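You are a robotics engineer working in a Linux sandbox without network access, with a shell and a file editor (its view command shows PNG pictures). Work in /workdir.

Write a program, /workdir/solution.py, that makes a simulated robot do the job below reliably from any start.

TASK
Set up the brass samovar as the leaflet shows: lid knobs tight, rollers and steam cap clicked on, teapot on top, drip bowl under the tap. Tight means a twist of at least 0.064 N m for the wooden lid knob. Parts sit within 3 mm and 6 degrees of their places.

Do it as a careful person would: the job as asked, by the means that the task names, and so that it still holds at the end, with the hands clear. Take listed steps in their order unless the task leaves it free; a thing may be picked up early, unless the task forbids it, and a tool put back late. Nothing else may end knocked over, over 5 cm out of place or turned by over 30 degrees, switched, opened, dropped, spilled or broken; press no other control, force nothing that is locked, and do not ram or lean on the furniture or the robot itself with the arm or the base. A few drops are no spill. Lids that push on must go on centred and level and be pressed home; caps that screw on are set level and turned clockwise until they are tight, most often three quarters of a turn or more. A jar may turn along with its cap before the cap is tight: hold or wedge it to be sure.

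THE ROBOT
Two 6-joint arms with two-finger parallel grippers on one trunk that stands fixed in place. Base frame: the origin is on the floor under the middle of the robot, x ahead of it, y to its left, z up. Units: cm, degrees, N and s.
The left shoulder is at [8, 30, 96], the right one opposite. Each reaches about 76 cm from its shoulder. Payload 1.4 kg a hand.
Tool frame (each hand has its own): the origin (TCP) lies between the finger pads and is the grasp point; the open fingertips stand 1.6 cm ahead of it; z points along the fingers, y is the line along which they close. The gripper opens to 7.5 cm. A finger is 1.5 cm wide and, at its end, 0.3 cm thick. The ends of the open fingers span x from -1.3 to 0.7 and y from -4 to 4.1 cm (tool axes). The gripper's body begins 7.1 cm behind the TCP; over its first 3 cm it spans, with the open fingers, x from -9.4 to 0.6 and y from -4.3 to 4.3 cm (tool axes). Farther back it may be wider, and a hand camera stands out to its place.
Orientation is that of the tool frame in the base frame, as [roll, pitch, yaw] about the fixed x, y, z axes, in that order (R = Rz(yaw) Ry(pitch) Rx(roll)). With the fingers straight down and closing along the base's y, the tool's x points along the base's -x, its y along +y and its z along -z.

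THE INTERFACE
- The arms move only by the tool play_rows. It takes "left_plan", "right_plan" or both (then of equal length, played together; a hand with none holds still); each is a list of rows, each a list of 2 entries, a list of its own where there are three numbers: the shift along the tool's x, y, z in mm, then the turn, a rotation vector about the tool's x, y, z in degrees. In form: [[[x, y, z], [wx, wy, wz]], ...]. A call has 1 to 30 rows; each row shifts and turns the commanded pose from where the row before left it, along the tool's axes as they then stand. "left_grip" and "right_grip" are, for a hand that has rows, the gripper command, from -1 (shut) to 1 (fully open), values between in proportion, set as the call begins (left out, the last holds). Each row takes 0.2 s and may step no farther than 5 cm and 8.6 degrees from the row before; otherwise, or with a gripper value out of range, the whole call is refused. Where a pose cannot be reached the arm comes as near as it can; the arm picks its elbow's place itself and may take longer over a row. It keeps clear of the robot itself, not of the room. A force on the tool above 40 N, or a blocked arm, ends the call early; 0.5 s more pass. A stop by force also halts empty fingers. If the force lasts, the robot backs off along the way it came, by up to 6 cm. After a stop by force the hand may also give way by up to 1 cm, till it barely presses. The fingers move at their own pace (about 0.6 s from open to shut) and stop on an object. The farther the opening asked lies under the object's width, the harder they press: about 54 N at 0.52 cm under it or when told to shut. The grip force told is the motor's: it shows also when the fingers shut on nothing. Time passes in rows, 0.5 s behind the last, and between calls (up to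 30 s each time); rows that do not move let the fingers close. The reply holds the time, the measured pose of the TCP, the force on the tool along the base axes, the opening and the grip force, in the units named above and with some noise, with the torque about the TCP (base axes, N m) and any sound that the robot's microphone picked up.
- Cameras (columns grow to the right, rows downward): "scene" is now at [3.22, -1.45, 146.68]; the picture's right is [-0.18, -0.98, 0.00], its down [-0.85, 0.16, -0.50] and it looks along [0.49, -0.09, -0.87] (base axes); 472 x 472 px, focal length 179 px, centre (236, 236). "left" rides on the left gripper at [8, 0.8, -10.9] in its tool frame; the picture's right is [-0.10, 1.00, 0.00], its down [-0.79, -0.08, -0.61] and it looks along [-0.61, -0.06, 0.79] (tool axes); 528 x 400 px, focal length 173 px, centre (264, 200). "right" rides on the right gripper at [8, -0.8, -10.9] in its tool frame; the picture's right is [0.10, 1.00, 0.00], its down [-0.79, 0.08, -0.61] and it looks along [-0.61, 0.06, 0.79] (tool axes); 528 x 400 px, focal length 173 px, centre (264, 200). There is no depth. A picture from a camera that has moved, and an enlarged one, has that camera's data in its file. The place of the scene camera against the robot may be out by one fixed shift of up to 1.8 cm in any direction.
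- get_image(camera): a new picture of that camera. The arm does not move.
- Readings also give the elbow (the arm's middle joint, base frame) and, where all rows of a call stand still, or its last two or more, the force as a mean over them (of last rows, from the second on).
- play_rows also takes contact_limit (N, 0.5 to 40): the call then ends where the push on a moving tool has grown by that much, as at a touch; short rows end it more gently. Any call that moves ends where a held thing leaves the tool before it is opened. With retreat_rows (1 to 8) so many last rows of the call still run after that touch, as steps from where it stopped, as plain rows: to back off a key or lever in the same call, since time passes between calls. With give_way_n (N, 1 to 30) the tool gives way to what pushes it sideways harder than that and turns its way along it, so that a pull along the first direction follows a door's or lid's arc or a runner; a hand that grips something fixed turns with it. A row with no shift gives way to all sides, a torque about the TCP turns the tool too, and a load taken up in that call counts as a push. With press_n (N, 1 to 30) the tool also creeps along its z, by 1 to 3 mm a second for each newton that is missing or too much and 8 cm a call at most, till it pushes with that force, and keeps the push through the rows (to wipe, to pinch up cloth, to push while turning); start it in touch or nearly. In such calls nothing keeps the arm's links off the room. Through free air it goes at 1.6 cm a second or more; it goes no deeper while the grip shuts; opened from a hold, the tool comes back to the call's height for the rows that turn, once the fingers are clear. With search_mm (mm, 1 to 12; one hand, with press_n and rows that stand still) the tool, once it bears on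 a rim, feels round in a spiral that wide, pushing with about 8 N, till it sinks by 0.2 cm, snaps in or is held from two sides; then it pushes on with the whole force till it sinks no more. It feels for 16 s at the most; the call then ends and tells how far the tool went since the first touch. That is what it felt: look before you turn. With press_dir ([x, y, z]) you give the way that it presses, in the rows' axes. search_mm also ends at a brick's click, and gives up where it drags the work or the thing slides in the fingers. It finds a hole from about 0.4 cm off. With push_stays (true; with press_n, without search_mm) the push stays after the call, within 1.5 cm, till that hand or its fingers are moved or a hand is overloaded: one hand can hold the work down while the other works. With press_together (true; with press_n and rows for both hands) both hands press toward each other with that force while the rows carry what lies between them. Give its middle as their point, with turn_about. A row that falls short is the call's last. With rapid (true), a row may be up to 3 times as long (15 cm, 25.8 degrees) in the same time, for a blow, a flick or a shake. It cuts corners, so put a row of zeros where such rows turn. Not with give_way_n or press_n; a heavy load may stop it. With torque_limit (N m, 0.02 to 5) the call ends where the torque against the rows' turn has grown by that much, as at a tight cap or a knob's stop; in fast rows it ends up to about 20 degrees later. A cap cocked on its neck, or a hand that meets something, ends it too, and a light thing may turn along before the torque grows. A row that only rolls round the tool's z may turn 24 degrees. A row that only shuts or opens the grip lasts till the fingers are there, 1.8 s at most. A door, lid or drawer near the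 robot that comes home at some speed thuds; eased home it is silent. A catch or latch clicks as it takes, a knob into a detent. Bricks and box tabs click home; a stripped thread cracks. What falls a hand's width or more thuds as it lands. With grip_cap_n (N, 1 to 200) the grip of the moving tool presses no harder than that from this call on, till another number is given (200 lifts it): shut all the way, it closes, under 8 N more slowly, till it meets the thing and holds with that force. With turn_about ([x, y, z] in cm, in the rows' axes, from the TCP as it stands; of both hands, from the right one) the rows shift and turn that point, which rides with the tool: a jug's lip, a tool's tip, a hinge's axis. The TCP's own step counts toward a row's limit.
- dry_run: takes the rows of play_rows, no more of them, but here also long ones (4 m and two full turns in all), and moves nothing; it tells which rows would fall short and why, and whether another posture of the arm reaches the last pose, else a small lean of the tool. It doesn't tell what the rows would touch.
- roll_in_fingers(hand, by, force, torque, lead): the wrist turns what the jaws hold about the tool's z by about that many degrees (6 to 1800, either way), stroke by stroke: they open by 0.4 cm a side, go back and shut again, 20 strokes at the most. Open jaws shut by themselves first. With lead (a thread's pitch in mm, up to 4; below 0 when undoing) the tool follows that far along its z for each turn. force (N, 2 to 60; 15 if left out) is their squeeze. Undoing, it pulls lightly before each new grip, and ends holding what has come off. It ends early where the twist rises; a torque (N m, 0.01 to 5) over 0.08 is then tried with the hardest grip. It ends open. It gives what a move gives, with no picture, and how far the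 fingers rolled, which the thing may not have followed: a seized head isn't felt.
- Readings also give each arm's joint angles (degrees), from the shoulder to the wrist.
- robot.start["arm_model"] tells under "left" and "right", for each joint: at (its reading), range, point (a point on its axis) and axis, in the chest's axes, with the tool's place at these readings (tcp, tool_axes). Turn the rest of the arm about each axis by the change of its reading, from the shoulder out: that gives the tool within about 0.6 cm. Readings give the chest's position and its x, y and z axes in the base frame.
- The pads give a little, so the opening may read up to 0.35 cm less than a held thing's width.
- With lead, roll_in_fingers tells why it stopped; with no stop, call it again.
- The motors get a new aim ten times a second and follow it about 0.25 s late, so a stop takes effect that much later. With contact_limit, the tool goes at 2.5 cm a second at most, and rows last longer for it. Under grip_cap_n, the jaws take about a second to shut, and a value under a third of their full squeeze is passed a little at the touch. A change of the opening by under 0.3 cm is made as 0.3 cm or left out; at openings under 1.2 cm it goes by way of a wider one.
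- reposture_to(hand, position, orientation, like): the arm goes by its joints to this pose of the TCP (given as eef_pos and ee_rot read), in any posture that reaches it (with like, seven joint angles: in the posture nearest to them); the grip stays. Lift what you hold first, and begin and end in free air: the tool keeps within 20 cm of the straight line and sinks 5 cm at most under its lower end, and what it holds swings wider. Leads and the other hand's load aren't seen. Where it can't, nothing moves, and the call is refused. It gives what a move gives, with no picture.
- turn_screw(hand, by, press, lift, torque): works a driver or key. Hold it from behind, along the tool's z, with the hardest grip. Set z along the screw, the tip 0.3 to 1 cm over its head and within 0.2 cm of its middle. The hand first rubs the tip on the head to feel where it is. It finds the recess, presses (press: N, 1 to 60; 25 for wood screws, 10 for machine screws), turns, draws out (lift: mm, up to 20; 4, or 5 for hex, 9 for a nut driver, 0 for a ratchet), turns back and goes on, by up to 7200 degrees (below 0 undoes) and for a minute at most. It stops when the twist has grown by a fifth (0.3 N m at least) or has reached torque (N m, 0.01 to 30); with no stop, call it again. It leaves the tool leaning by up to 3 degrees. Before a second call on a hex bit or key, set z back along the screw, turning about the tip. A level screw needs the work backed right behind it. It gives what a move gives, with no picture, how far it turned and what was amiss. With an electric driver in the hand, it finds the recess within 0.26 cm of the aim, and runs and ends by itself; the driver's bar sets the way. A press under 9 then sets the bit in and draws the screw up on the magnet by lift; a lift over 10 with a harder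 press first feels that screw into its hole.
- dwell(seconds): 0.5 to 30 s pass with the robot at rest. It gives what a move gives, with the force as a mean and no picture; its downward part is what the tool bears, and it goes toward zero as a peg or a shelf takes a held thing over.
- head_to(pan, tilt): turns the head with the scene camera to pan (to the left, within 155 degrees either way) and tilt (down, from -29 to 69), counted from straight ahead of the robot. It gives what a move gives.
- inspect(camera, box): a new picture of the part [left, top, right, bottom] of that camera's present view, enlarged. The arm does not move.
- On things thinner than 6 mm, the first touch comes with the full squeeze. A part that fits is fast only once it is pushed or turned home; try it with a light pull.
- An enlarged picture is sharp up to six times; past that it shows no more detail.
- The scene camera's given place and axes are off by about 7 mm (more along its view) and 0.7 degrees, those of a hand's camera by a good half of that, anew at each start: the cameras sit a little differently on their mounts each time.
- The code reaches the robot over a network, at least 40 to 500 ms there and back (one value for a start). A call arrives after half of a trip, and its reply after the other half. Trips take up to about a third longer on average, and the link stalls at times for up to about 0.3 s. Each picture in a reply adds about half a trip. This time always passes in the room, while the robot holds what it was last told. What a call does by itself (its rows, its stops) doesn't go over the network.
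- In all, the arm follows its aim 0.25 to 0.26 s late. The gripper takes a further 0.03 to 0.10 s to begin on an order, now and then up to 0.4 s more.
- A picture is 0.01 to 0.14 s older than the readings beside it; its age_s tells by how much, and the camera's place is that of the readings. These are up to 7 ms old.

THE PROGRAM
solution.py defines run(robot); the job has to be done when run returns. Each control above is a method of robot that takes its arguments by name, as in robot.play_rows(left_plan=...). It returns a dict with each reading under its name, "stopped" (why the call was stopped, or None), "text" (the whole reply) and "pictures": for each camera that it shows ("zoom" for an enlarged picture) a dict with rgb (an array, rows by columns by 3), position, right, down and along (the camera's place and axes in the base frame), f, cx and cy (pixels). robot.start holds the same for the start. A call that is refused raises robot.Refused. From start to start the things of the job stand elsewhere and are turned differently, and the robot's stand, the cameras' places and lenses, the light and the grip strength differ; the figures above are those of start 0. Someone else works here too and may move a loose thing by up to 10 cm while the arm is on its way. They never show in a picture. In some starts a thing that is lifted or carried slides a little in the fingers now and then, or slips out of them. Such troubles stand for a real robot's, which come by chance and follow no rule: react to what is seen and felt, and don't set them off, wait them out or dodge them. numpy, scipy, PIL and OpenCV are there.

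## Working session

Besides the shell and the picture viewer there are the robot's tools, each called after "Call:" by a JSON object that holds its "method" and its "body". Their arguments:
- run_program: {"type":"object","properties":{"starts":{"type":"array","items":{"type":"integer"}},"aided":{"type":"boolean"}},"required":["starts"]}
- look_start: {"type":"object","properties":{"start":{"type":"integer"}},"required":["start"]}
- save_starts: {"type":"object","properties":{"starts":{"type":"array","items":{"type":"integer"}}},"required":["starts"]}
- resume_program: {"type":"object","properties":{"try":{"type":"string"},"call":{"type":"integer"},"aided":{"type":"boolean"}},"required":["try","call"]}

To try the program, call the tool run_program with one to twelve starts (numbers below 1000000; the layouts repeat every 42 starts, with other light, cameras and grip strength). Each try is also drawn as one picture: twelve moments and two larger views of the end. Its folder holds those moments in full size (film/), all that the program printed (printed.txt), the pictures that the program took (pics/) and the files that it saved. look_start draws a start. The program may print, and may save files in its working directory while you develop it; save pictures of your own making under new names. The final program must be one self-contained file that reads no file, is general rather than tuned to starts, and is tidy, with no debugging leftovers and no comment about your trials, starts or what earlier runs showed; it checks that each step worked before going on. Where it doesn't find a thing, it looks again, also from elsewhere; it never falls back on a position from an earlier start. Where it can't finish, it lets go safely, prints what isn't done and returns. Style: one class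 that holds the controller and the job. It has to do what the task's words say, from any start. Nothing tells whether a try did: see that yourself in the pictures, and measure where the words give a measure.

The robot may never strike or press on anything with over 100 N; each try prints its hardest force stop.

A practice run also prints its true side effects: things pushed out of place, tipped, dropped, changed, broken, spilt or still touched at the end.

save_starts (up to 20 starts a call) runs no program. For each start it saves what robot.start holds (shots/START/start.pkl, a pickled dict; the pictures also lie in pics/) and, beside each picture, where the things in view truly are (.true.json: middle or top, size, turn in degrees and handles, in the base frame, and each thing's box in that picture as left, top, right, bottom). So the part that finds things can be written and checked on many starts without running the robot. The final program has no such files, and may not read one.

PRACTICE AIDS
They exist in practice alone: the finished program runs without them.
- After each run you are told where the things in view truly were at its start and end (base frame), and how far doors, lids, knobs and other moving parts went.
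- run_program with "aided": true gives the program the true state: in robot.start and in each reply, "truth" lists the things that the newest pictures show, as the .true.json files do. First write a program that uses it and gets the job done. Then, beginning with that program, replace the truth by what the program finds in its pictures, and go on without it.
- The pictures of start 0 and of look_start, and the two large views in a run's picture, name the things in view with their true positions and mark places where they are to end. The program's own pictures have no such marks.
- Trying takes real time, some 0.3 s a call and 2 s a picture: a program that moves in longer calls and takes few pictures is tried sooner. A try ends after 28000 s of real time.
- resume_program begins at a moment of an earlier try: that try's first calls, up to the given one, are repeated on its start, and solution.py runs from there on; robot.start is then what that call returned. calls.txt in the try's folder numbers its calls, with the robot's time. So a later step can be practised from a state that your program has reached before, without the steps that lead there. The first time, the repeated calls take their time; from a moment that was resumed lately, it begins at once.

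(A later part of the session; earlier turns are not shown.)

```bash
cd /workdir; cat src/f_head.py src/g_see.py src/h_move.py
```

```text
# ---------------------------------------------------------------- the controller and the job

class Failed(Exception):
    """A step did not work out."""


class Seat:
    """The place of a part on its carrier.

    rims are the heights over that place at which the part enters something. The way is the offsets that
    it passes on coming there. A part stands proud until it is fixed, and is guided if the seat centres it.
    The limits are those of its misfit. Setting it shakes some kinds of parts that were set before.
    askew are other turns at which it may go in, to be turned to its place afterwards.
    """

    def __init__(self, name, kind, carrier, T, rims, fixing=None, way=None, guided=True, shakes=(), askew=()):
        self.name, self.kind, self.carrier, self.T, self.rims, self.fixing = name, kind, carrier, T, rims, fixing
        self.way, self.guided, self.shakes, self.askew = np.array(way or [(0, 0, rims[0] + 1.5)], float), guided, shakes, askew
        self.proud = {'screw': 0.27, 'click': 0.1, None: 0.0}[fixing]
        self.limits = np.array([0.5, 0.5, 12] if fixing else [0.35 if guided else 0.22, 0.24, 4.5])


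LIFT, HOVER, CLICK_FORCE, TIGHT_DRAG, THREAD, MISTURN, TRIES = 4.0, 0.6, 26, 0.6, 1080, 3, 20
SEATS = [Seat('left roller', ROLLER, None, pose((-3.15, 9.4, 15), turn(Y * 90)), [1.0], 'click'),
         Seat('right roller', ROLLER, None, pose((-3.15, -9.4, 15), turn(Y * 90)), [1.0], 'click'),
         Seat('tap key', KEY, None, pose((-9.82, 0, 7.6)), [2.1], askew=(-55, -28, 28, 55)),
         Seat('ring lid', LID, None, pose((0, 0, 16.6)), [3.5, 0.65]),
         Seat('left knob', KNOB, LID, pose((0, 4.61, 1.08)), [1.0], 'screw'),
         Seat('right knob', KNOB, LID, pose((0, -4.61, 1.08)), [1.0], 'screw'),
         Seat('steam cap', STEAM_CAP, LID, pose((-4.63, 0, 1.08)), [0.8], 'click', shakes=(LID, KEY)),
         Seat('flue cap', FLUE_CAP, None, pose((0, 0, 20.04)), [0.6]),
         Seat('crown', CROWN, LID, pose((0, 0, 1.15)), [3.75, 1.3], shakes=(LID,)),
         Seat('teapot', TEAPOT, CROWN, pose((0, 0, 5.34)), [0.7], guided=False),
         Seat('teapot lid', TEAPOT_LID, TEAPOT, pose((0, 0, 6.2)), [0.6], shakes=(TEAPOT,)),
         Seat('drip bowl', BOWL, None, pose((-12.9, 0, 0)), [0.0], way=[(-5, 0, 1.2), (0, 0, 1.2)], guided=False,
              shakes=(KEY, TEAPOT, TEAPOT_LID))]


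class SamovarJob:
    """Holds what is known of the robot and the table, and does the job."""

    def __init__(self, robot):
        self.robot = robot
        self.arms = Arm('left'), Arm('right')
        self.head = Frame(np.eye(4), parent=Frame(np.eye(4)))
        self.fixtures, self.boards, self.parts, self.refuted, self.casts, self.heard = [], [], [], [], {}, ''
        self.take(robot.start)
        self.first_readings = {arm: arm.readings for arm in self.arms}

    def other(self, arm):
        return self.arms[arm is self.arms[0]]

    # ------------------------------------------------------------ seeing the table

    def floor(self, points, reach=0.0):
        """The height of the table or board under the points, or within reach of them."""
        height = np.full(np.shape(points)[:-1], TABLE_HEIGHT)
        for board in self.boards:
            height += (np.abs(apply(inv(board.T), points)[..., :2]) - BOARD_HALF).max(-1) < reach
        return height

    def mosaic(self, arm=None):
        """The table as a hand sees it, or else the head, put together from enlarged pictures."""
        name, camera = (arm.name, arm.camera) if arm else ('scene', self.head)
        lens = Picture(self.robot.start['pictures'][name], camera)
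        side, low, high = lens.size // (3 if arm else 6), np.zeros(2, int), lens.size
        if not arm:
            corners = lens.project(np.array(list(itertools.product((18, 78), (-72, 58), (74, 82)))))[0].astype(int)
            low, high = corners.min(0), corners.max(0)
        span = np.minimum(-((low - high) // side), lens.size // side) * side
        low = np.clip(low, 0, lens.size - span)
        us, vs = map(range, low, low + span, side)
        tiles = [[self.enlarged(name, np.r_[u, v, side + [u, v]]) for u in us] for v in vs]
        rgb = np.vstack([np.hstack([tile['rgb'] for tile in row]) for row in tiles])
        return Picture(dict(tiles[0][0], rgb=rgb), camera)

    def enlarged(self, name, box):
        return self.robot.inspect(camera=name, box=[int(edge) for edge in box])['pictures']['zoom']

    def locate_fixture(self, picture, shape, xs, ys, yaws, step):
        """The best place for an upright thing within the ranges, block by block."""
        best = -1, None
        for x, y in itertools.product(np.arange(xs[0] + 7, xs[1] + 7, 14), np.arange(ys[0] + 7, ys[1] + 7, 14)):
            for yaw in yaws:
                thing = Frame(upright((x, y, TABLE_HEIGHT), yaw), shape)
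                picture.things = [thing]
                score = snap([picture], thing, grid_moves(thing.T, (7, 7, 0, 0, 0, 4), (step, step, 1, 1, 1, 2)), step)
                best = max(best, (score, thing), key=first)
        return best[1]

    def find_fixtures(self, picture):
        """Finds the samovar, the boards, the table and the leaflet, and by them the head camera's true pose."""
        coarse = picture.cut(np.array([50, 0, TABLE_HEIGHT]), 200, [], 3)
        self.samovar = self.locate_fixture(coarse, SAMOVAR, (32, 74), (-28, 14), (-9, 0, 9), 0.5)
        x, y = self.samovar.T[:2, 3]
        self.boards = [self.locate_fixture(coarse, shape, (x - 22, x + 6), (y + side - 14, y + side + 14), (-9, 0, 9), 0.6)
                       for shape, side in ((CUTTING_BOARD, 29), (GREEN_BOARD, -29))]
        self.table = self.locate_fixture(coarse, TABLE, (x - 38, x - 10), (y - 14, y + 14), (0,), 0.7)
        coarse.things = picture.things = [self.samovar, *self.boards, self.table]
        free = {thing: [1, 1, 0, 0, 0, 2] for thing in picture.things}
        fit([coarse], {self.head: [1.3, 1.3, 1.5, 0.7, 0.7, 0.7], **free}, (1, 0.7, 0.5, 0.3))
        for thing in picture.things:
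            search([coarse], thing, [0.4, 0.4, 0, 0, 0, 1.5], (0.4, 0.2), 500)
        fit([picture], {self.head: [1.3, 1.3, 1.5, 0.7, 0.7, 0.7], **free}, (0.4, 0.25, 0.15, 0.1, 0.06),
            {self.head: np.eye(4)})
        if min(picture.support(thing)[0] for thing in picture.things[:3]) < 0.45:
            raise Failed('the samovar and its boards were not found')
        x, y = self.boards[0].T[:2, 3]
        self.leaflet = self.locate_fixture(coarse, LEAFLET, (x + 8, x + 36), (y - 12, y + 16), (-18, -9, 0, 9, 18), 0.7)
        self.fixtures = picture.things + [self.leaflet]

    def aloft(self, part):
        return part.middle[2] > TABLE_HEIGHT + 7

    def resting_doubt(self, part, shift, yaw):
        """How far a part's pose may be off, given that it rests on the table or leans on a board's edge."""
        if self.aloft(part):
            return doubt_about(part, (shift, shift, shift), (4, 4, yaw))
        spread = self.floor(apply(part.T, part.shape.surface[::20]))
        if spread.min() < spread.max():
            return doubt_about(part, (shift, shift, 1.5 * shift), (35 * shift, 35 * shift, yaw))
        lean = 0.5 if abs(part.T[2, 2]) > 0.7 else 4
        return doubt_about(part, (shift, shift, 0.06), (lean, lean, yaw))

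    def ground(self, part, picture):
        """Moves a part that seems to float over the table, or to be sunk in it, along the line of sight."""
        points, ray = apply(part.T, part.shape.surface), part.middle - picture.camera.world[:3, 3]
        rise = np.clip(0, (self.floor(points, -0.4) - points[:, 2]).max(), (self.floor(points, 0.3) - points[:, 2]).max())
        if not self.aloft(part):
            part.T = shifted(part.T, rise * ray / min(ray[2], -0.4 * norm(ray)))

    def guesses(self, picture, kind, spots):
        """The likeliest poses of a kind of part at the spots, by its colour and its edges."""
        size = int(kind.shape.reach * picture.f / norm(spots.mean(0) - picture.camera.world[:3, 3])) + 1
        share = cv2.blur(picture.coloured(kind.colour).astype(np.float32), (size, size))
        spots = spots[picture.sample(share, spots + Z * min(kind.shape.middle[2], 0.6 * kind.shape.reach)) > 0.1]
        blocks, found = np.floor(spots[:, :2] / 9) @ [1, 1000], []
        for block in np.unique(blocks):
            here = spots[blocks == block]
            for tilt in kind.rests:
                for yaw in kind.yaws(tilt, 360 if kind is LID else 20):
                    part = Part(kind, shifted(kind.resting(tilt, yaw), here.mean(0)))
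                    picture.things, picture.screens = [part], []
                    found.append((snap([picture], part, untwist(np.c_[here - here.mean(0), 0 * here]), 0.2), part))
        chosen = []
        for _, part in sorted(found, key=first, reverse=True):
            near = [other for other in chosen if norm(other.middle - part.middle) < 0.7 * kind.shape.reach]
            if len(near) < 3 and all(angle_between(other.T[:3, 2], part.T[:3, 2]) > 50 for other in near):
                chosen.append(part)
        return chosen[:8]

    def refine(self, pictures, part):
        """Fits a guess closely and returns how sure it is."""
        views = [picture.cut(part.middle, part.shape.reach + 1.5, [part]) for picture in pictures]
        search(views, part, self.resting_doubt(part, 0.25, 8), (0.2, 0.12, 0.07), 600)
        for shift in (0.25, 0.1):
            self.ground(part, pictures[0])
            fit(views, {part: self.resting_doubt(part, shift, 8)}, (0.6 * shift, 0.08))
        if part.kind.period and part.T[2, 2] > 0.7:
            tries, start = [], part.T
            for yaw in np.arange(0, part.kind.period, 4):
                part.T = start @ upright((0, 0, 0), yaw)
                tries.append((sum(view.support(part)[0] for view in views), part.T))
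            part.T = max(tries, key=first)[1]
            fit(views, {part: self.resting_doubt(part, 0.15, 4)}, (0.15, 0.08))
        return np.average([view.score(part) for view in views], weights=[view.support(part)[1] + 1e-3 for view in views])

    def spots(self, picture, step):
        """A grid of the places on the table where a part would show in the picture."""
        xs, ys = np.arange(0.3, 50, step), np.arange(0.3 - TABLE_SIZE[1] / 2, TABLE_SIZE[1] / 2, step)
        spots = apply(self.table.T, np.stack(np.meshgrid(xs, ys, 0), -1).reshape(-1, 3))
        spots[:, 2] = self.floor(spots)
        return spots[picture.holds(picture.project(spots + Z)[0], 12) & ~picture.hidden(spots + 1.2 * Z) & (spots[:, 0] < 78)]

    def colour_cast(self, picture):
        """How far the light and the camera shift the table's colour."""
        return np.median(picture.sample(picture.chroma, self.spots(picture, 2)), 0) - [-0.13, -0.02]

    def refutations(self, part):
        """How often a closer look has shown no such part at its place."""
        return sum(other.kind is part.kind and norm(other.middle - part.middle) < 1.5 for other in self.refuted)

    def find_parts(self, picture):
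        """Forgets the loose parts that the picture belies, and looks for those that are missing, the larger ones first."""
        picture.things, picture.screens = [], self.fixtures + self.parts
        picture.cast = self.casts[picture.camera] = self.colour_cast(picture)
        near = 200 if picture.camera is self.head else 40
        for part in [part for part in self.parts if not part.parent and not self.aloft(part)]:
            in_view = picture.support(part)[1] > 30 and norm(part.middle - picture.camera.world[:3, 3]) < near
            if in_view and picture.score(part) < 0.4 and self.refine([picture], part) < 0.33:
                self.parts.remove(part)
        picture.screens = self.fixtures + self.parts
        spots = self.spots(picture, 0.3)
        spots = spots[norm(spots - picture.camera.world[:3, 3], axis=1) < near]
        coarse = picture.cut(spots.mean(0), 200, [], 2)
        for kind in dict.fromkeys(KINDS):
            wanted = KINDS.count(kind) - sum(part.kind is kind for part in self.parts)
            picture.screens = self.fixtures + self.parts
            scored = [(self.refine([picture], part) - 0.1 * self.refutations(part), part)
                      for part in (self.guesses(coarse, kind, spots) if wanted else [])]
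            for score, part in sorted(scored, key=first, reverse=True):
                taken = cKDTree(np.vstack([apply(t.world, t.shape.surface) for t in self.parts + [self.samovar]]))
                clash = (taken.query(apply(part.T, part.shape.surface[::5]), distance_upper_bound=0.3)[0] < 0.3).mean()
                if wanted and score > 0.36 and clash < 0.1:
                    self.parts.append(part)
                    picture.screens, wanted = [part], wanted - 1
                    spots = spots[~picture.hidden(spots + 0.7 * Z)]

    # ------------------------------------------------------------ moving

    def take(self, reply):
        """Takes in the readings of a reply."""
        self.reply = reply
        self.heard += str(reply.get('heard', ''))
        for arm in self.arms:
            # The joints' readings are rounded; those of the tool refine them.
            q = np.delete(reply[f'{arm.name}_joint angles'], 2)
            T, weights = arm.links(q)[6], np.array([2, 2, 2, 0.8, 0.8, 0.8])
            R = Rotation.from_euler('xyz', reply[f'{arm.name}_ee_rot'], degrees=True).as_matrix()
            error = weights * np.r_[reply[f'{arm.name}_eef_pos'] - T[:3, 3], rotvec(R @ T[:3, :3].T)]
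            J = arm.jacobian(q) * weights[:, None]
            arm.moved_to(q + np.linalg.solve(J.T @ J + np.eye(6), J.T @ error))
            arm.opened_to(reply[f'{arm.name}_grip_width'])

    def resync(self, arm):
        """Commands the arm to stay where it is, so that its command is known again."""
        arm.push, arm.bias = np.zeros(3), np.zeros(6)
        arm.command = np.clip(arm.readings, arm.LOW + 0.5, arm.HIGH - 0.5)
        T = arm.links(arm.command)[6]
        self.take(self.robot.reposture_to(
            hand=arm.name, position=T[:3, 3].tolist(), like=np.insert(arm.command, 2, 0).tolist(),
            orientation=Rotation.from_matrix(T[:3, :3]).as_euler('xyz', degrees=True).tolist()))

    def play(self, arm, commands, opening=None, **options):
        """Sends the joint commands as rows of the tool."""
        commands, rows = np.clip(commands, arm.LOW + 0.5, arm.HIGH - 0.5), []
        for a, b in zip([arm.command, *commands], commands):
            step = twist(inv(arm.links(a)[6]) @ arm.links(b)[6])
            tools = arm.links(np.linspace(a, b, 2 + int(max(norm(step[:3]) / 4.5, norm(step[3:]) / 7.8))))[6]
            rows += [[(10 * T[:3, 3]).tolist(), rotvec(T).tolist()] for T in inv(tools[:-1]) @ tools[1:]]
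        if opening is not None:
            options[f'{arm.name}_grip'] = opening / 3.75 - 1
        for k in range(0, len(rows), 30):
            self.take(self.robot.play_rows(**{f'{arm.name}_plan': rows[k:k + 30]}, **options))
            trouble = self.reply['stopped'] or 'out of reach' in self.reply['text'] and 'a pose was out of reach'
            if trouble:
                if arm.held and 'left the tool' in trouble:
                    self.lose(arm)
                self.resync(arm)
                raise Failed(f'the {arm.name} arm was stopped: {trouble}')
        arm.command = commands[-1]
        if abs(arm.command - arm.readings).max() > 6 + norm(arm.push):
            self.resync(arm)
            raise Failed(f'the {arm.name} arm did not follow')

    def drive(self, arm, path, opening=None, push=0 * Z, lead=1.0, **options):
        """Runs along a path of readings, one to a row, leading each joint that moves by its friction.

        The command also bears a push (a vector in N), which grows or fades over the first rows.
        """
        ways = np.sign(np.diff(path, axis=0).round(4))
        pushes = arm.push + np.outer(np.minimum(np.arange(len(path)) / min(3, len(ways)), 1), push - arm.push)
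        commands = [q + arm.bias + arm.torques(q, force) / arm.STIFFNESS + way * lead * arm.friction(q)
                    for q, force, way in zip(path, pushes, np.vstack([ways[:1], ways]))]
        arm.push = push
        self.play(arm, commands + commands[-1:], opening, **options)
        return ways[-1]

    def follow(self, arm, corners, pace=3.0, opening=None, push=0 * Z, lead=1.0, free=True):
        """Moves through the corners, easing in and out. In free air, what the joints lag goes into their bias."""
        if np.isnan(corners).any():
            raise Failed(f'out of the {arm.name} arm\'s reach')
        path = [arm.readings]
        for corner in corners:
            a = path[-1]
            b = a + (arm.as_readings(corner) - a) * (abs(corner - arm.true_angles(a)) > 0.03)
            step = twist(inv(arm.links(a)[6]) @ arm.links(b)[6])
            size = max(norm(step[:3]) / pace, max(norm(step[3:]), abs(b - a).max()) / (2.2 * pace))
            share = np.linspace(0, 1, 4 + int(1.4 * size))[1:, None]
            path += list(a + (b - a) * share ** 2 * (3 - 2 * share))
        way = self.drive(arm, np.array(path), opening, push, lead)
        if free and not push.any():
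            lag = abs(way) * np.clip(b - arm.readings - way * (1 - lead) * arm.friction(b), -3, 3)
            scatter = np.clip(lag, -0.6, 0.6)
            arm.bias = np.clip(arm.bias + lag - scatter + 0.2 * scatter * (abs(arm.readings - path[0]) > 0.7), -2.5, 2.5)

    def sweep_arc(self, arm, tools, push=0 * Z):
        """Takes the tool through closely spaced poses, one to a row."""
        corners = arm.reach(np.array(tools))
        if np.isnan(corners).any():
            raise Failed(f'out of the {arm.name} arm\'s reach')
        self.drive(arm, np.array([arm.as_readings(q) for q in corners]), push=push)

    def bear(self, arm, push=0 * Z):
        """Stays in place and pushes with this force."""
        self.follow(arm, [arm.q], 1.5, push=push, free=False)

    def back_off(self, arm, *shifts):
        """Moves the hand away by the shifts, or by as much of them as is in reach."""
        for share in (1, 0.7, 0.4):
            for pull in (0, 0.5, 1):
                inward = pull * unit((arm.shoulder - arm.hand.T[:3, 3]) * [1, 1, 0])
                corners = np.array([arm.reach(shifted(arm.hand.T, share * shift + inward)) for shift in shifts])
                if arm.room(corners).min() > 1:
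                    return self.follow(arm, corners, 1.5)
        raise Failed(f'the {arm.name} hand cannot back off')

    def travel(self, arm, tool, opening=None, pace=3.0):
        """Takes the tool to a pose by a clear way."""
        goal = arm.reach(tool)
        if arm.room(goal) < 0.5:
            raise Failed(f'out of the {arm.name} arm\'s reach')
        if self.apart(arm, goal[None]).min() < 1:
            self.park(self.other(arm))
        self.follow(arm, self.route(arm, goal), pace, opening)

    def park(self, arm):
        """Takes the arm to its side, out of the way and out of the head's view."""
        if abs(arm.q - arm.PARKED).max() > 5:
            self.follow(arm, self.route(arm, arm.PARKED), 4)
            self.resync(arm)

    def grip(self, arm, opening, force=200):
        """Moves the fingers, with the arm at ease lest their jolt set a joint slipping."""
        self.drive(arm, np.tile(arm.readings, (2 if opening else 6, 1)), opening, grip_cap_n=force)

    def correction(self, arm, tool, tip, leeway):
        """The turns of the wrist's joints that, with the shoulder's, bring the tip (tool axes) to its place.

        leeway tells how many degrees the tool may be off about the base's axes.
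        """
        q, weights, joints = arm.q.copy(), 1 / np.r_[0.02, 0.02, 0.02, leeway], [1, 3, 4, 5]
        for _ in range(3):
            T, J = arm.place(q), arm.jacobian(q)
            J[:3] += np.radians(np.cross(J[3:].T, T[:3, :3] @ tip)).T
            error = np.r_[apply(tool, tip) - apply(T, tip), rotvec(tool @ inv(T))]
            q[joints] += np.linalg.lstsq(J[:, joints] * weights[:, None], error * weights, rcond=None)[0]
        return (q - arm.q) * (np.arange(6) > 2)

    def settle(self, arm, tool, tip=Z, within=0.25):
        """Brings the tip (tool axes) near to its place by all joints."""
        for _ in range(3):
            if norm(apply(tool, tip) - apply(arm.hand.T, tip)) > within or norm(rotvec(tool @ inv(arm.hand.T))) > 1.3:
                self.follow(arm, [arm.reach(tool)], 1, lead=0.9)

    def aim(self, arm, tool, tip, leeway=(1.2, 1.2, 1.2), slack=1.0):
        """Trims the wrist so that the shoulder alone will lower the tip to its place; tells if it had to.

        All joints stick and slip. The fewer of them move, the straighter the last millimetres are.
        Each joint is led a little harder until it has slipped.
        """
        leads, last = np.full(6, 0.8), np.zeros(6)
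        for k in range(7):
            error = self.correction(arm, tool, tip, leeway)
            error *= abs(error) > arm.SLIP * (0.55 + 0.06 * k) * slack
            if not error.any():
                return k > 0
            leads = np.where(error * last > 0, leads + 0.3, np.where(error * last < 0, 0.6, leads))
            last, before = error, arm.readings
            self.follow(arm, [arm.q + error], 1, lead=leads, free=False)
            crept = (arm.readings - before) * (error == 0)
            arm.bias = np.clip(arm.bias - crept * (abs(crept) > 0.2), -2.5, 2.5)
        return True

    def lower(self, arm, tool, tip):
        """Lowers the tip to the height of its place by the shoulder alone, or till it bears lightly on something."""
        for lead in (1, 1.35, 1.7):
            drop = (apply(tool, tip) - apply(arm.hand.T, tip))[2]
            if drop < -0.12:
                self.follow(arm, [arm.q + np.eye(6)[1] * drop / arm.jacobian(arm.q)[2, 1]], 0.5, lead=lead, free=False)
```

```bash
cd /workdir; cat src/i_plan.py src/j_look.py
```

```text
    # ------------------------------------------------------------ planning

    def obstacles(self, *but):
        """A search tree over the surfaces of all that stands on the table."""
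        things = [self.samovar, self.leaflet] + [part for part in self.parts if part not in but
                                                 and not any(part.carried_by(arm.hand) for arm in self.arms)]
        stand = apply(self.boards[0].T, CUTTING_BOARD.surface[CUTTING_BOARD.surface[:, 2] > 1])
        return cKDTree(np.vstack([apply(thing.world, thing.shape.surface) for thing in things] + [stand]))

    def gaps(self, points, radii, tree):
        """How far spheres are from the things, the furniture and the robot's trunk (2 cm at most)."""
        length, half = TABLE_SIZE[0], TABLE_SIZE[1] / 2
        local = apply(inv(self.table.T), points)
        local[..., 1] = abs(local[..., 1])
        gaps = [box_distance(local, (0, 0, -60), (length, half, 0)), box_distance(local, (0, half + 6, -60), (length, 200, 28)),
                box_distance(points, (-8, -42, 0), (16.5, 42, 89.5)), box_distance(points, (-12, -8, 0), (6, 8, 160))]
        gaps += [box_distance(apply(inv(board.T), points), (*-BOARD_HALF, -9), (*BOARD_HALF, 1)) for board in self.boards]
        gaps = np.min(gaps, 0)
        for chosen in (radii < 1.1, radii >= 1.1):
            if chosen.any():
                found = tree.query(points[:, chosen], distance_upper_bound=radii[chosen].max() + 2)[0]
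                gaps[:, chosen] = np.minimum(gaps[:, chosen], found)
        return np.minimum(gaps - radii, 2)

    def clearance(self, arm, q, width, tree):
        """The least gap at each posture: of the fingers, and of the rest of the arm."""
        gaps, count = self.gaps(*arm.spheres(q, width), tree), 2 * len(arm.FINGER_SPHERES)
        return gaps[:, :count].min(1), gaps[:, count:].min(1)

    def apart(self, arm, q):
        """How far the arm keeps from the other at each posture, beyond what the robot itself asks for."""
        other, thinned = self.other(arm), np.r_[0:2 * len(arm.FINGER_SPHERES):4, 2 * len(arm.FINGER_SPHERES) - 1, -29:0]
        (points, radii), (centres, sizes) = arm.spheres(q, arm.width), other.spheres(other.q[None], other.width)
        gaps = norm(points[:, thinned, None] - centres[0, thinned], axis=-1) - sizes[thinned] - radii[thinned, None]
        return gaps.min((1, 2)) - 2

    def path_clearance(self, arm, path, tree):
        """The least gap at each posture, of the arm and what it holds."""
        gaps = *self.clearance(arm, path, arm.width, tree), self.apart(arm, path)
        if arm.held:
            surface, T = arm.held.shape.surface, arm.place(path) @ arm.held.T
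            points = surface[::len(surface) // 100 + 1] @ T[:, :3, :3].swapaxes(1, 2) + T[:, None, :3, 3]
            gaps += (self.gaps(points, np.zeros(points.shape[1]), tree).min(1),)
        return np.min(gaps, 0)

    def route(self, arm, goal):
        """The corners of a clear way to the goal's joint angles, as low as may be."""
        tree, ends = self.obstacles(), np.array([arm.q, goal])
        tools, near = arm.place(ends), self.path_clearance(arm, ends, tree)

        def clear(a, b):
            path = np.linspace(a, b, int(abs(b - a).max() / 1.5) + 3)
            away = abs(path[:, None] - ends).max(-1)
            return (self.path_clearance(arm, path, tree) >= np.minimum((near - 0.3 + away / 12).min(1), 1.7)).all()

        if clear(*ends):
            return [goal]
        for k in range(1200):
            spread = 6 + k / 25
            vias = np.array([ends[0] + (ends[1] - ends[0]) * share for share in np.sort(RANDOM.random(1 + k % 2))])
            if k % 4 == 3:
                vias = ends
            moves = RANDOM.normal(size=(len(vias), 3)) * spread / 3 + Z * spread * RANDOM.random()
            vias = arm.reach(np.array([shifted(T, move) for T, move in zip(arm.place(vias), moves)]))
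            corners = [ends[0], *vias, goal]
            if arm.room(vias).min() > 3 and all(clear(a, b) for a, b in zip(corners, corners[1:])):
                return corners[1:]
        raise Failed(f'no clear way for the {arm.name} arm')

    def reach_costs(self, arm, tools, widths, offsets, tree, leeway=0.0):
        """The cost of bringing the tool to each of the poses by way of the offsets; infinite where it can't."""
        q = np.array([arm.reach(shifted(tools, offset)) for offset in [np.zeros(3), *offsets]])
        room = arm.room(q).min(0)
        stretch = np.maximum(58 - np.nan_to_num(q[0, :, 2]), 0) / 15
        costs = np.where(room > 6 - 15 * leeway, 3 * np.maximum(1 - room / 20, 0) ** 2 + stretch ** 2, np.inf)
        for k, posture in enumerate(q):
            left = np.isfinite(costs)
            if left.any():
                fingers, rest = self.clearance(arm, posture[left], widths[left], tree)
                tight = np.maximum(1 - fingers / 0.5, 0) ** 2 + 2 * np.maximum(1 - rest / 1.2, 0) ** 2
                costs[left] += np.where((fingers > -0.03 - leeway) & (rest > -leeway), tight * (0.2 if k else 1), np.inf)
        low = np.maximum(TABLE_HEIGHT + 8 - (tools @ np.r_[8, 0, -10.9, 1])[:, 2], 0)
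        return costs + 0.5 * (1 + tools[:, 2, 2]) + tools[:, 2, 1] ** 2 + low / 4 + np.maximum(low - 4.5, 0)

    def pressing(self, arm, q):
        """The way to press a part home at this posture, and how hard the arm can press that way.

        The push leans to the samovar's foot, lest that tip, and along the fingers where the wrist needs it.
        """
        tool = arm.place(q)
        down = unit((self.samovar.T[:3, 3] - apply(tool, Z)) * [0.5, 0.5, 1])
        ways = [unit(down + k * tool[:3, 2] * [1, 1, 0]) for k in (0, 0.12, 0.24)]
        way = max(ways, key=lambda way: min(arm.strength(q, way), CLICK_FORCE))
        return way, arm.strength(q, way)

    def weakness(self, arm, tools, costs):
        """The further cost of poses at which the arm may be too weak to make a part click."""
        strengths = [self.pressing(arm, q)[1] if cost < 12 else 0 for q, cost in zip(arm.reach(tools), costs)]
        return np.maximum(CLICK_FORCE - np.array(strengths), 0) / 2

    def hold_costs(self, kind, T, offsets, wanted=True, clicks=False):
        """For each arm and hold of a part at T: the cost, and the tool's pose, of the best of its twins."""
        tools = T @ kind.twins @ kind.tools[:, None]
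        surface = apply(T, kind.shape.surface)
        tree = cKDTree(np.vstack([self.scene.data[norm(self.scene.data - T[:3, 3], axis=1) < 35], surface]))
        widths = np.repeat([grip.opening for grip in kind.grips], len(kind.twins)).reshape(tools.shape[:2])
        costs = np.full((2,) + widths.shape, np.inf)
        for arm, cost, chosen in zip(self.arms, costs, np.broadcast_to(wanted, costs.shape[:2])):
            chosen = chosen[:, None] & (tools[..., 2, 2] < 0.15)
            cost[chosen] = self.reach_costs(arm, tools[chosen], widths[chosen], offsets, tree)
            if clicks:
                cost[chosen] += self.weakness(arm, tools[chosen], cost[chosen])
        return costs.min(2), tools[np.arange(len(tools)), costs.argmin(2)]

    def free_spots(self, part):
        """Places on free and level ground where the part may be put down."""
        x, y = self.samovar.T[:2, 3]
        spots = np.stack(np.meshgrid(np.arange(26, 54.), y + np.arange(-24, 32.), 0), -1).reshape(-1, 3)
        spots[:, 2], reach = self.floor(spots), part.shape.reach
        foot = 0.75 * reach + 1
        free = self.scene.query(spots + Z)[0] - reach
        good = ((self.floor(spots, foot) == self.floor(spots, -foot)) & (free > 1.2)
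                & (apply(inv(self.table.T), spots)[:, 0] > reach + 3))
        chosen = []
        for spot in spots[good][np.argsort((0.04 * norm(spots[:, :2] - [38, 0], axis=1) - np.minimum(free, 5))[good])]:
            if all(norm(spot - other) > 9 for other in chosen):
                chosen.append(spot)
        return chosen[:4]

    def stops(self, part):
        """Poses in which the part may be put down for a new grip."""
        return [shifted(part.kind.resting(tilt, yaw), spot) for spot in self.free_spots(part)
                for tilt in part.kind.stops for yaw in part.kind.yaws(tilt, 30)]

    def plan(self, part, seat=None):
        """The next leg of a part's best way to its seat, or anywhere: cost, arm, hold, tool at the start, and the stop or None."""
        kind, lift, self.scene = part.kind, [LIFT * Z], self.obstacles(part)
        start, tools = self.hold_costs(kind, part.T, lift)
        start += np.array([grip.cost for grip in kind.grips]) + part.setbacks
        end = np.min([self.hold_costs(kind, T, self.way(seat), clicks=seat.fixing == 'click')[0] + cost
                      for T, cost in self.goals(seat)], 0) if seat else 0
        totals, stops = [start + end], [None]
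        if seat and totals[0].min() > 3.5 and np.isfinite(start.min()):
            stops += self.stops(part)
            middle = np.array([self.hold_costs(kind, T, lift)[0] for T in stops[1:]]).reshape(-1, *start.shape)
            onward = (middle + end).min((1, 2), initial=np.inf) + 3
            second = (middle + onward[:, None, None]).min(0, initial=np.inf)
            onward = np.minimum(onward, (middle + second).min((1, 2), initial=np.inf) + 3)
            totals += list(start + middle + onward[:, None, None])
        stop, side, hold = np.unravel_index(np.argmin(totals), np.shape(totals))
        return np.min(totals), self.arms[side], hold, tools[side, hold], stops[stop]

    def held_costs(self, arm, poses, offsets):
        """The cost of bringing what the arm holds to each of the poses."""
        widths = np.full(len(poses), arm.grasp.opening)
        return self.reach_costs(arm, poses @ inv(arm.held.T), widths, offsets, self.obstacles(), 0.3)

    def best_twin(self, arm, places, offsets):
        """Of the poses that look like the places, each with a cost, the one to which the held part is best brought."""
        twins = np.vstack([T @ arm.held.kind.twins for T, _ in places])
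        costs = self.held_costs(arm, twins, offsets) + np.repeat([cost for _, cost in places], len(arm.held.kind.twins))
        if not np.isfinite(costs.min()):
            arm.chances = 0
            raise Failed(f'the {arm.held.kind.name} lies badly in the fingers')
        return twins[costs.argmin()]

    def easy_stop(self, arm):
        """Where the held part is best put down: on free ground, and as nearly at rest as the hand can get it."""
        part, self.scene = arm.held, self.obstacles()
        poses = (spins(np.arange(0, 360, 20))[:, None] @ joint((0, 0, 0), 1, np.arange(90, 230, 4)) @ part.T).reshape(-1, 4, 4)
        lean = abs(np.degrees(np.arccos(poses[:, 2, 2].clip(-1, 1)))[:, None] - part.kind.stops).min(1)
        poses[:, :2, 3] = -poses[:, :2, :3] @ part.shape.middle
        poses[:, 2, 3] = -(poses[:, 2, :3] @ part.shape.surface.T).min(1)
        for rise in (0, 1):
            stops = np.vstack([shifted(poses, spot + rise * Z) for spot in self.free_spots(part)])
            costs = self.held_costs(arm, stops, [LIFT * Z]) + np.resize(lean, len(stops)) / 2
            if np.isfinite(costs.min()):
                return stops[costs.argmin()]
        raise Failed(f'there is no place to put the {part.kind.name} down')

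    def stroke(self, knob):
        """The best arm to turn a knob, and the tool's poses along its clockwise stroke, seen from the knob's seat."""
        tree, place, best = self.obstacles(knob), pose(self.goal(knob.seat)[:3, 3]), (np.inf, None, None)
        outward = unit((knob.middle - knob.parent.middle) * [1, 1, 0])
        for arm, pitch in itertools.product(self.arms, range(30, 75, 5)):
            tools = spins(np.arange(360, 0, -5)) @ TURNING.tool(pitch, 1)
            costs = self.reach_costs(arm, place @ tools, np.full(72, TURNING.opening), [], tree)
            lean, bend = np.nan_to_num(arm.reach(place @ tools)[:, 1:3]).T
            costs += np.maximum(70 - bend, 0) / 30
            for start, length in itertools.product(range(72), (7, 10, 13, 16)):
                steps = np.arange(start, start + length) % 72
                cost = costs[steps].max() + np.ptp(lean[steps]) / 15 + abs(tools[steps, :3, 1] @ outward).min()
                best = min(best, (cost + pitch / 120 + 30 / length, arm, tools[steps]), key=first)
        if not best[1]:
            raise Failed(f'there is no room to turn the {knob.seat.name}')
        return best[1:]

    def carrier(self, seat):
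        return next((part for part in self.parts if part.kind is seat.carrier), self.samovar)

    def way(self, seat):
        return seat.way @ self.samovar.T[:3, :3].T

    def goal(self, seat):
        T = self.carrier(seat).world @ seat.T
        return pose(T[:3, 3], self.samovar.T[:3, :3]) if seat.kind.period else T

    def goals(self, seat):
        """The poses in which a part may be let go on its seat, each with a cost."""
        return [(self.goal(seat) @ upright((0, 0, 0), yaw), 1.5 * bool(yaw) + abs(yaw) / 40) for yaw in (0, *seat.askew)]

    # ------------------------------------------------------------ looking with the hands

    def picture(self, arm, focus=None, radius=0.0):
        """A new picture from a hand's camera, or the head's if there is no arm; enlarged if there is a focus."""
        name, camera = (arm.name, arm.camera) if arm else ('scene', self.head)
        if focus is None:
            data = self.robot.get_image(camera=name)['pictures'][name]
        else:
            lens = Picture(self.robot.start['pictures'][name], camera)
            pixel, depth = lens.project(focus)
            half = np.clip(radius * lens.f / depth / lens.size[1], 1 / 12, 1 / 2) * lens.size
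            pixel = np.clip(pixel, half, lens.size - half)
            data = self.enlarged(name, np.r_[pixel - half, pixel + half])
        screens = [self.leaflet] + [frame for each in self.arms for frame in (each.hand, *each.fingers)]
        screens += [limb for each in self.arms if each is not arm for limb in each.limbs]
        picture = Picture(data, camera, self.fixtures[:4] + self.parts, screens)
        picture.cast = self.casts.get(camera, picture.cast)
        return picture

    def watchers(self, focus):
        """The arms whose cameras are near a place and face it."""
        spots = [apply(inv(arm.camera.world), focus) for arm in self.arms]
        return [arm for arm, spot in zip(self.arms, spots)
                if norm(spot) < 40 and (abs(spot[:2]) < spot[2] * np.array([1.3, 1])).all()]

    def views(self, focus, radius):
        return [self.picture(arm, focus, radius) for arm in self.watchers(focus)]

    def calibrate(self, arm):
        """Finds the hand's camera against its own fingers, and then the hand against the table."""
        pictures = []
        for opening, position, lean in ((3.0, (28, 28, 106), 8), (7.5, (30, 16, 102), 22)):
            R = turn(Z * -15 * arm.side) @ turn(Y * (180 - lean))
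            self.travel(arm, pose(np.multiply(position, [1, arm.side, 1]), R), opening, 4)
            pictures.append(self.picture(arm, apply(arm.hand.T, -Z), 4.5))
            pictures[-1].things = [Frame(finger.T, finger.shape, arm.hand) for finger in arm.fingers]
            pictures[-1].screens = []
        given, doubt = arm.camera.T, [0.45, 0.45, 0.45, 0.4, 0.4, 0.4]
        search(pictures, arm.camera, doubt, (0.3, 0.15, 0.08), 1500)
        fit(pictures, {arm.camera: doubt}, (0.1, 0.06, 0.04), {arm.camera: given})
        if np.mean([picture.support(finger)[0] for picture in pictures for finger in picture.things]) < 0.45:
            raise Failed(f'the {arm.name} camera does not show its fingers')
        self.casts[arm.camera] = self.colour_cast(self.register(arm, (1.2, 0.7, 0.4, 0.2)))

    def track_samovar(self):
        """Finds by the head how far the samovar has slid, which it does easily."""
        picture, start = self.picture(None, self.samovar.middle, 15), self.samovar.T
        picture.things, picture.screens = [self.samovar], picture.screens + self.parts
        if picture.support(self.samovar)[1] < 250:
            return
        for spread in (1, 4):
            doubt = spread * np.array([0.4, 0.4, 0, 0, 0, 1.5])
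            search([picture], self.samovar, doubt, (0.3 * spread, 0.3, 0.15), 600 * spread)
            fit([picture], {self.samovar: 0.7 * doubt}, (0.15, 0.1, 0.06), {self.samovar: start})
            if picture.support(self.samovar)[0] > 0.35:
                return
            self.samovar.T = start
        raise Failed('the samovar is not where it was')

    def register(self, arm, slacks=(0.4, 0.2)):
        """Learns where the hand truly is from its whole picture, and returns that."""
        picture = self.picture(arm)
        picture.screens += self.parts + [self.table]
        picture.things = self.fixtures[:3]
        doubt = arm.hand_doubt()
        search([picture], arm.hand, doubt, slacks, 1000 * len(slacks))
        picture.things = self.fixtures[:4]
        if len(slacks) > 2:
            snap([picture], self.table, grid_moves(self.table.T, (14, 0, 0, 0, 0, 0), (0.2, 1, 1, 1, 1, 1)), 0.3)
        fitted = fit([picture], {arm.hand: doubt, self.table: [0.2, 0.1, 0, 0, 0, 0.1]}, (0.3, 0.15, 0.08),
                     {arm.hand: arm.expected})
        arm.learn(fitted[arm.hand])
        return picture

    def viewpoint(self, arm, probes, rises, distances, avoid=None):
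        """A clear pose of the tool whose camera sees the probes, from the side of the direction to avoid."""
        n, focus = 1500, probes.mean(0)
        rise, far, below = RANDOM.uniform(*rises, n), RANDOM.uniform(*distances, n), RANDOM.uniform(16, 34, n)
        azimuth = heading(focus - arm.shoulder) + RANDOM.uniform(-100, 100, n)
        sight = joint(focus, 2, azimuth) @ joint((0, 0, 0), 1, rise) @ pose(R=np.c_[Y, Z, X])
        cameras = sight @ joint((0, 0, 0), 2, RANDOM.uniform(-25, 25, n)) @ joint((0, 0, 0), 0, -below)
        cameras[:, :3, 3] -= far[:, None] * sight[:, :3, 2]
        tools = cameras @ inv(arm.camera.T)
        q = arm.reach(tools)
        costs = far / 25 + norm(q - arm.q, axis=1) / 400
        if avoid is not None:
            costs += 2 * np.sin(np.radians(azimuth - heading(avoid) + 90)) ** 2
        good = np.flatnonzero(arm.room(q) > 6)
        good = good[np.argsort(costs[good])[:300]]
        if len(good):
            good = good[self.path_clearance(arm, q[good], self.obstacles()) > 1.9][:50]
        if not len(good):
            raise Failed(f'the {arm.name} hand finds no place to look from')
        other = self.other(arm)
        screens = [self.samovar, self.leaflet, other.hand, *other.fingers, *other.limbs]
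        screens += [part for part in self.parts if part.seat or norm(part.middle - focus) > 1]
        for k in good:
            costs[k] += 3 * hidden_by(screens, cameras[k, :3, 3], probes).mean()
        return tools[good[costs[good].argmin()]]

    def observe(self, pictures, free, slacks=(0.2, 0.1, 0.05), priors=None):
        """Fits the free things and the hands whose cameras took the pictures, and lets the arms learn from it."""
        arms = [arm for arm in self.arms if any(picture.camera is arm.camera for picture in pictures)]
        free = {**free, **{arm.hand: arm.hand_doubt() for arm in arms}}
        if any(picture.camera is self.head for picture in pictures):
            free[self.head] = [0.02, 0.02, 0.02, 0.05, 0.05, 0.02]
        fitted = fit(pictures, free, slacks, priors)
        for arm in arms:
            arm.learn(fitted[arm.hand])
        return fitted

    def recognise(self, pictures, part):
        """Tries every way in which the part may rest near its place, keeps the best, and returns its score."""
        kind, middle = part.kind, part.middle
        spots = middle + 0.2 * (np.stack(np.mgrid[:15, :15, :1], -1).reshape(-1, 3) - [7, 7, 0])
        spots[:, 2] = self.floor(spots)
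        views = [picture.cut(middle, kind.shape.reach + 2, [part], 2) for picture in pictures]
        starts = [part.T]
        for tilt in () if self.aloft(part) else kind.rests:
            found = []
            for yaw in kind.yaws(tilt, 360 if kind is LID else 15):
                part.T = shifted(kind.resting(tilt, yaw), spots.mean(0))
                found.append((snap(views, part, untwist(np.c_[spots - spots.mean(0), 0 * spots]), 0.12), part.T))
            starts += [T for _, T in sorted(found, key=first, reverse=True)[:3]]
        found = []
        for part.T in starts:
            found.append((self.refine(pictures, part), part.T))
        score, part.T = max(found, key=first)
        return score

    def refute(self, part):
        self.parts.remove(part)
        self.refuted.append(part)
        raise Failed(f'the {part.kind.name} is not where it seemed')

    def examine(self, part):
        """Takes a close look at a loose part from above."""
        arm = self.look_at(apply(part.T, part.shape.surface[::40]), (40, 60), (19, 25))
        pictures = [self.picture(each, part.middle, part.shape.reach + 2) for each in (arm, None)]
        if self.recognise(pictures, part) < 0.3:
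            self.refute(part)
        part.examined = True
        return pictures

    def look_at(self, probes, rises, distances):
        """Takes the nearer hand to look at the probes, and returns its arm."""
        arm = self.arms[int(probes[:, 1].mean() < 0)]
        self.park(self.other(arm))
        self.travel(arm, self.viewpoint(arm, probes, rises, distances), pace=4)
        self.register(arm)
        return arm

    def loose(self, kind):
        """The loose parts of a kind. If none is known, the hands look over the table for one."""
        x, y = self.samovar.T[:2, 3]
        for spot in ((x - 9, y - 28), (x - 9, y + 28), (x - 20, y), (x + 2, y - 15), (x + 2, y + 15), (30, -48), (30, 45), None):
            found = [part for part in self.parts if part.kind is kind and not part.seat]
            if found:
                return found
            if spot:
                self.find_parts(self.mosaic(self.look_at(np.array([[*spot, TABLE_HEIGHT + 2]]), (45, 75), (24, 30))))
        self.refuted = []
        raise Failed(f'no {kind.name} is in sight')
```

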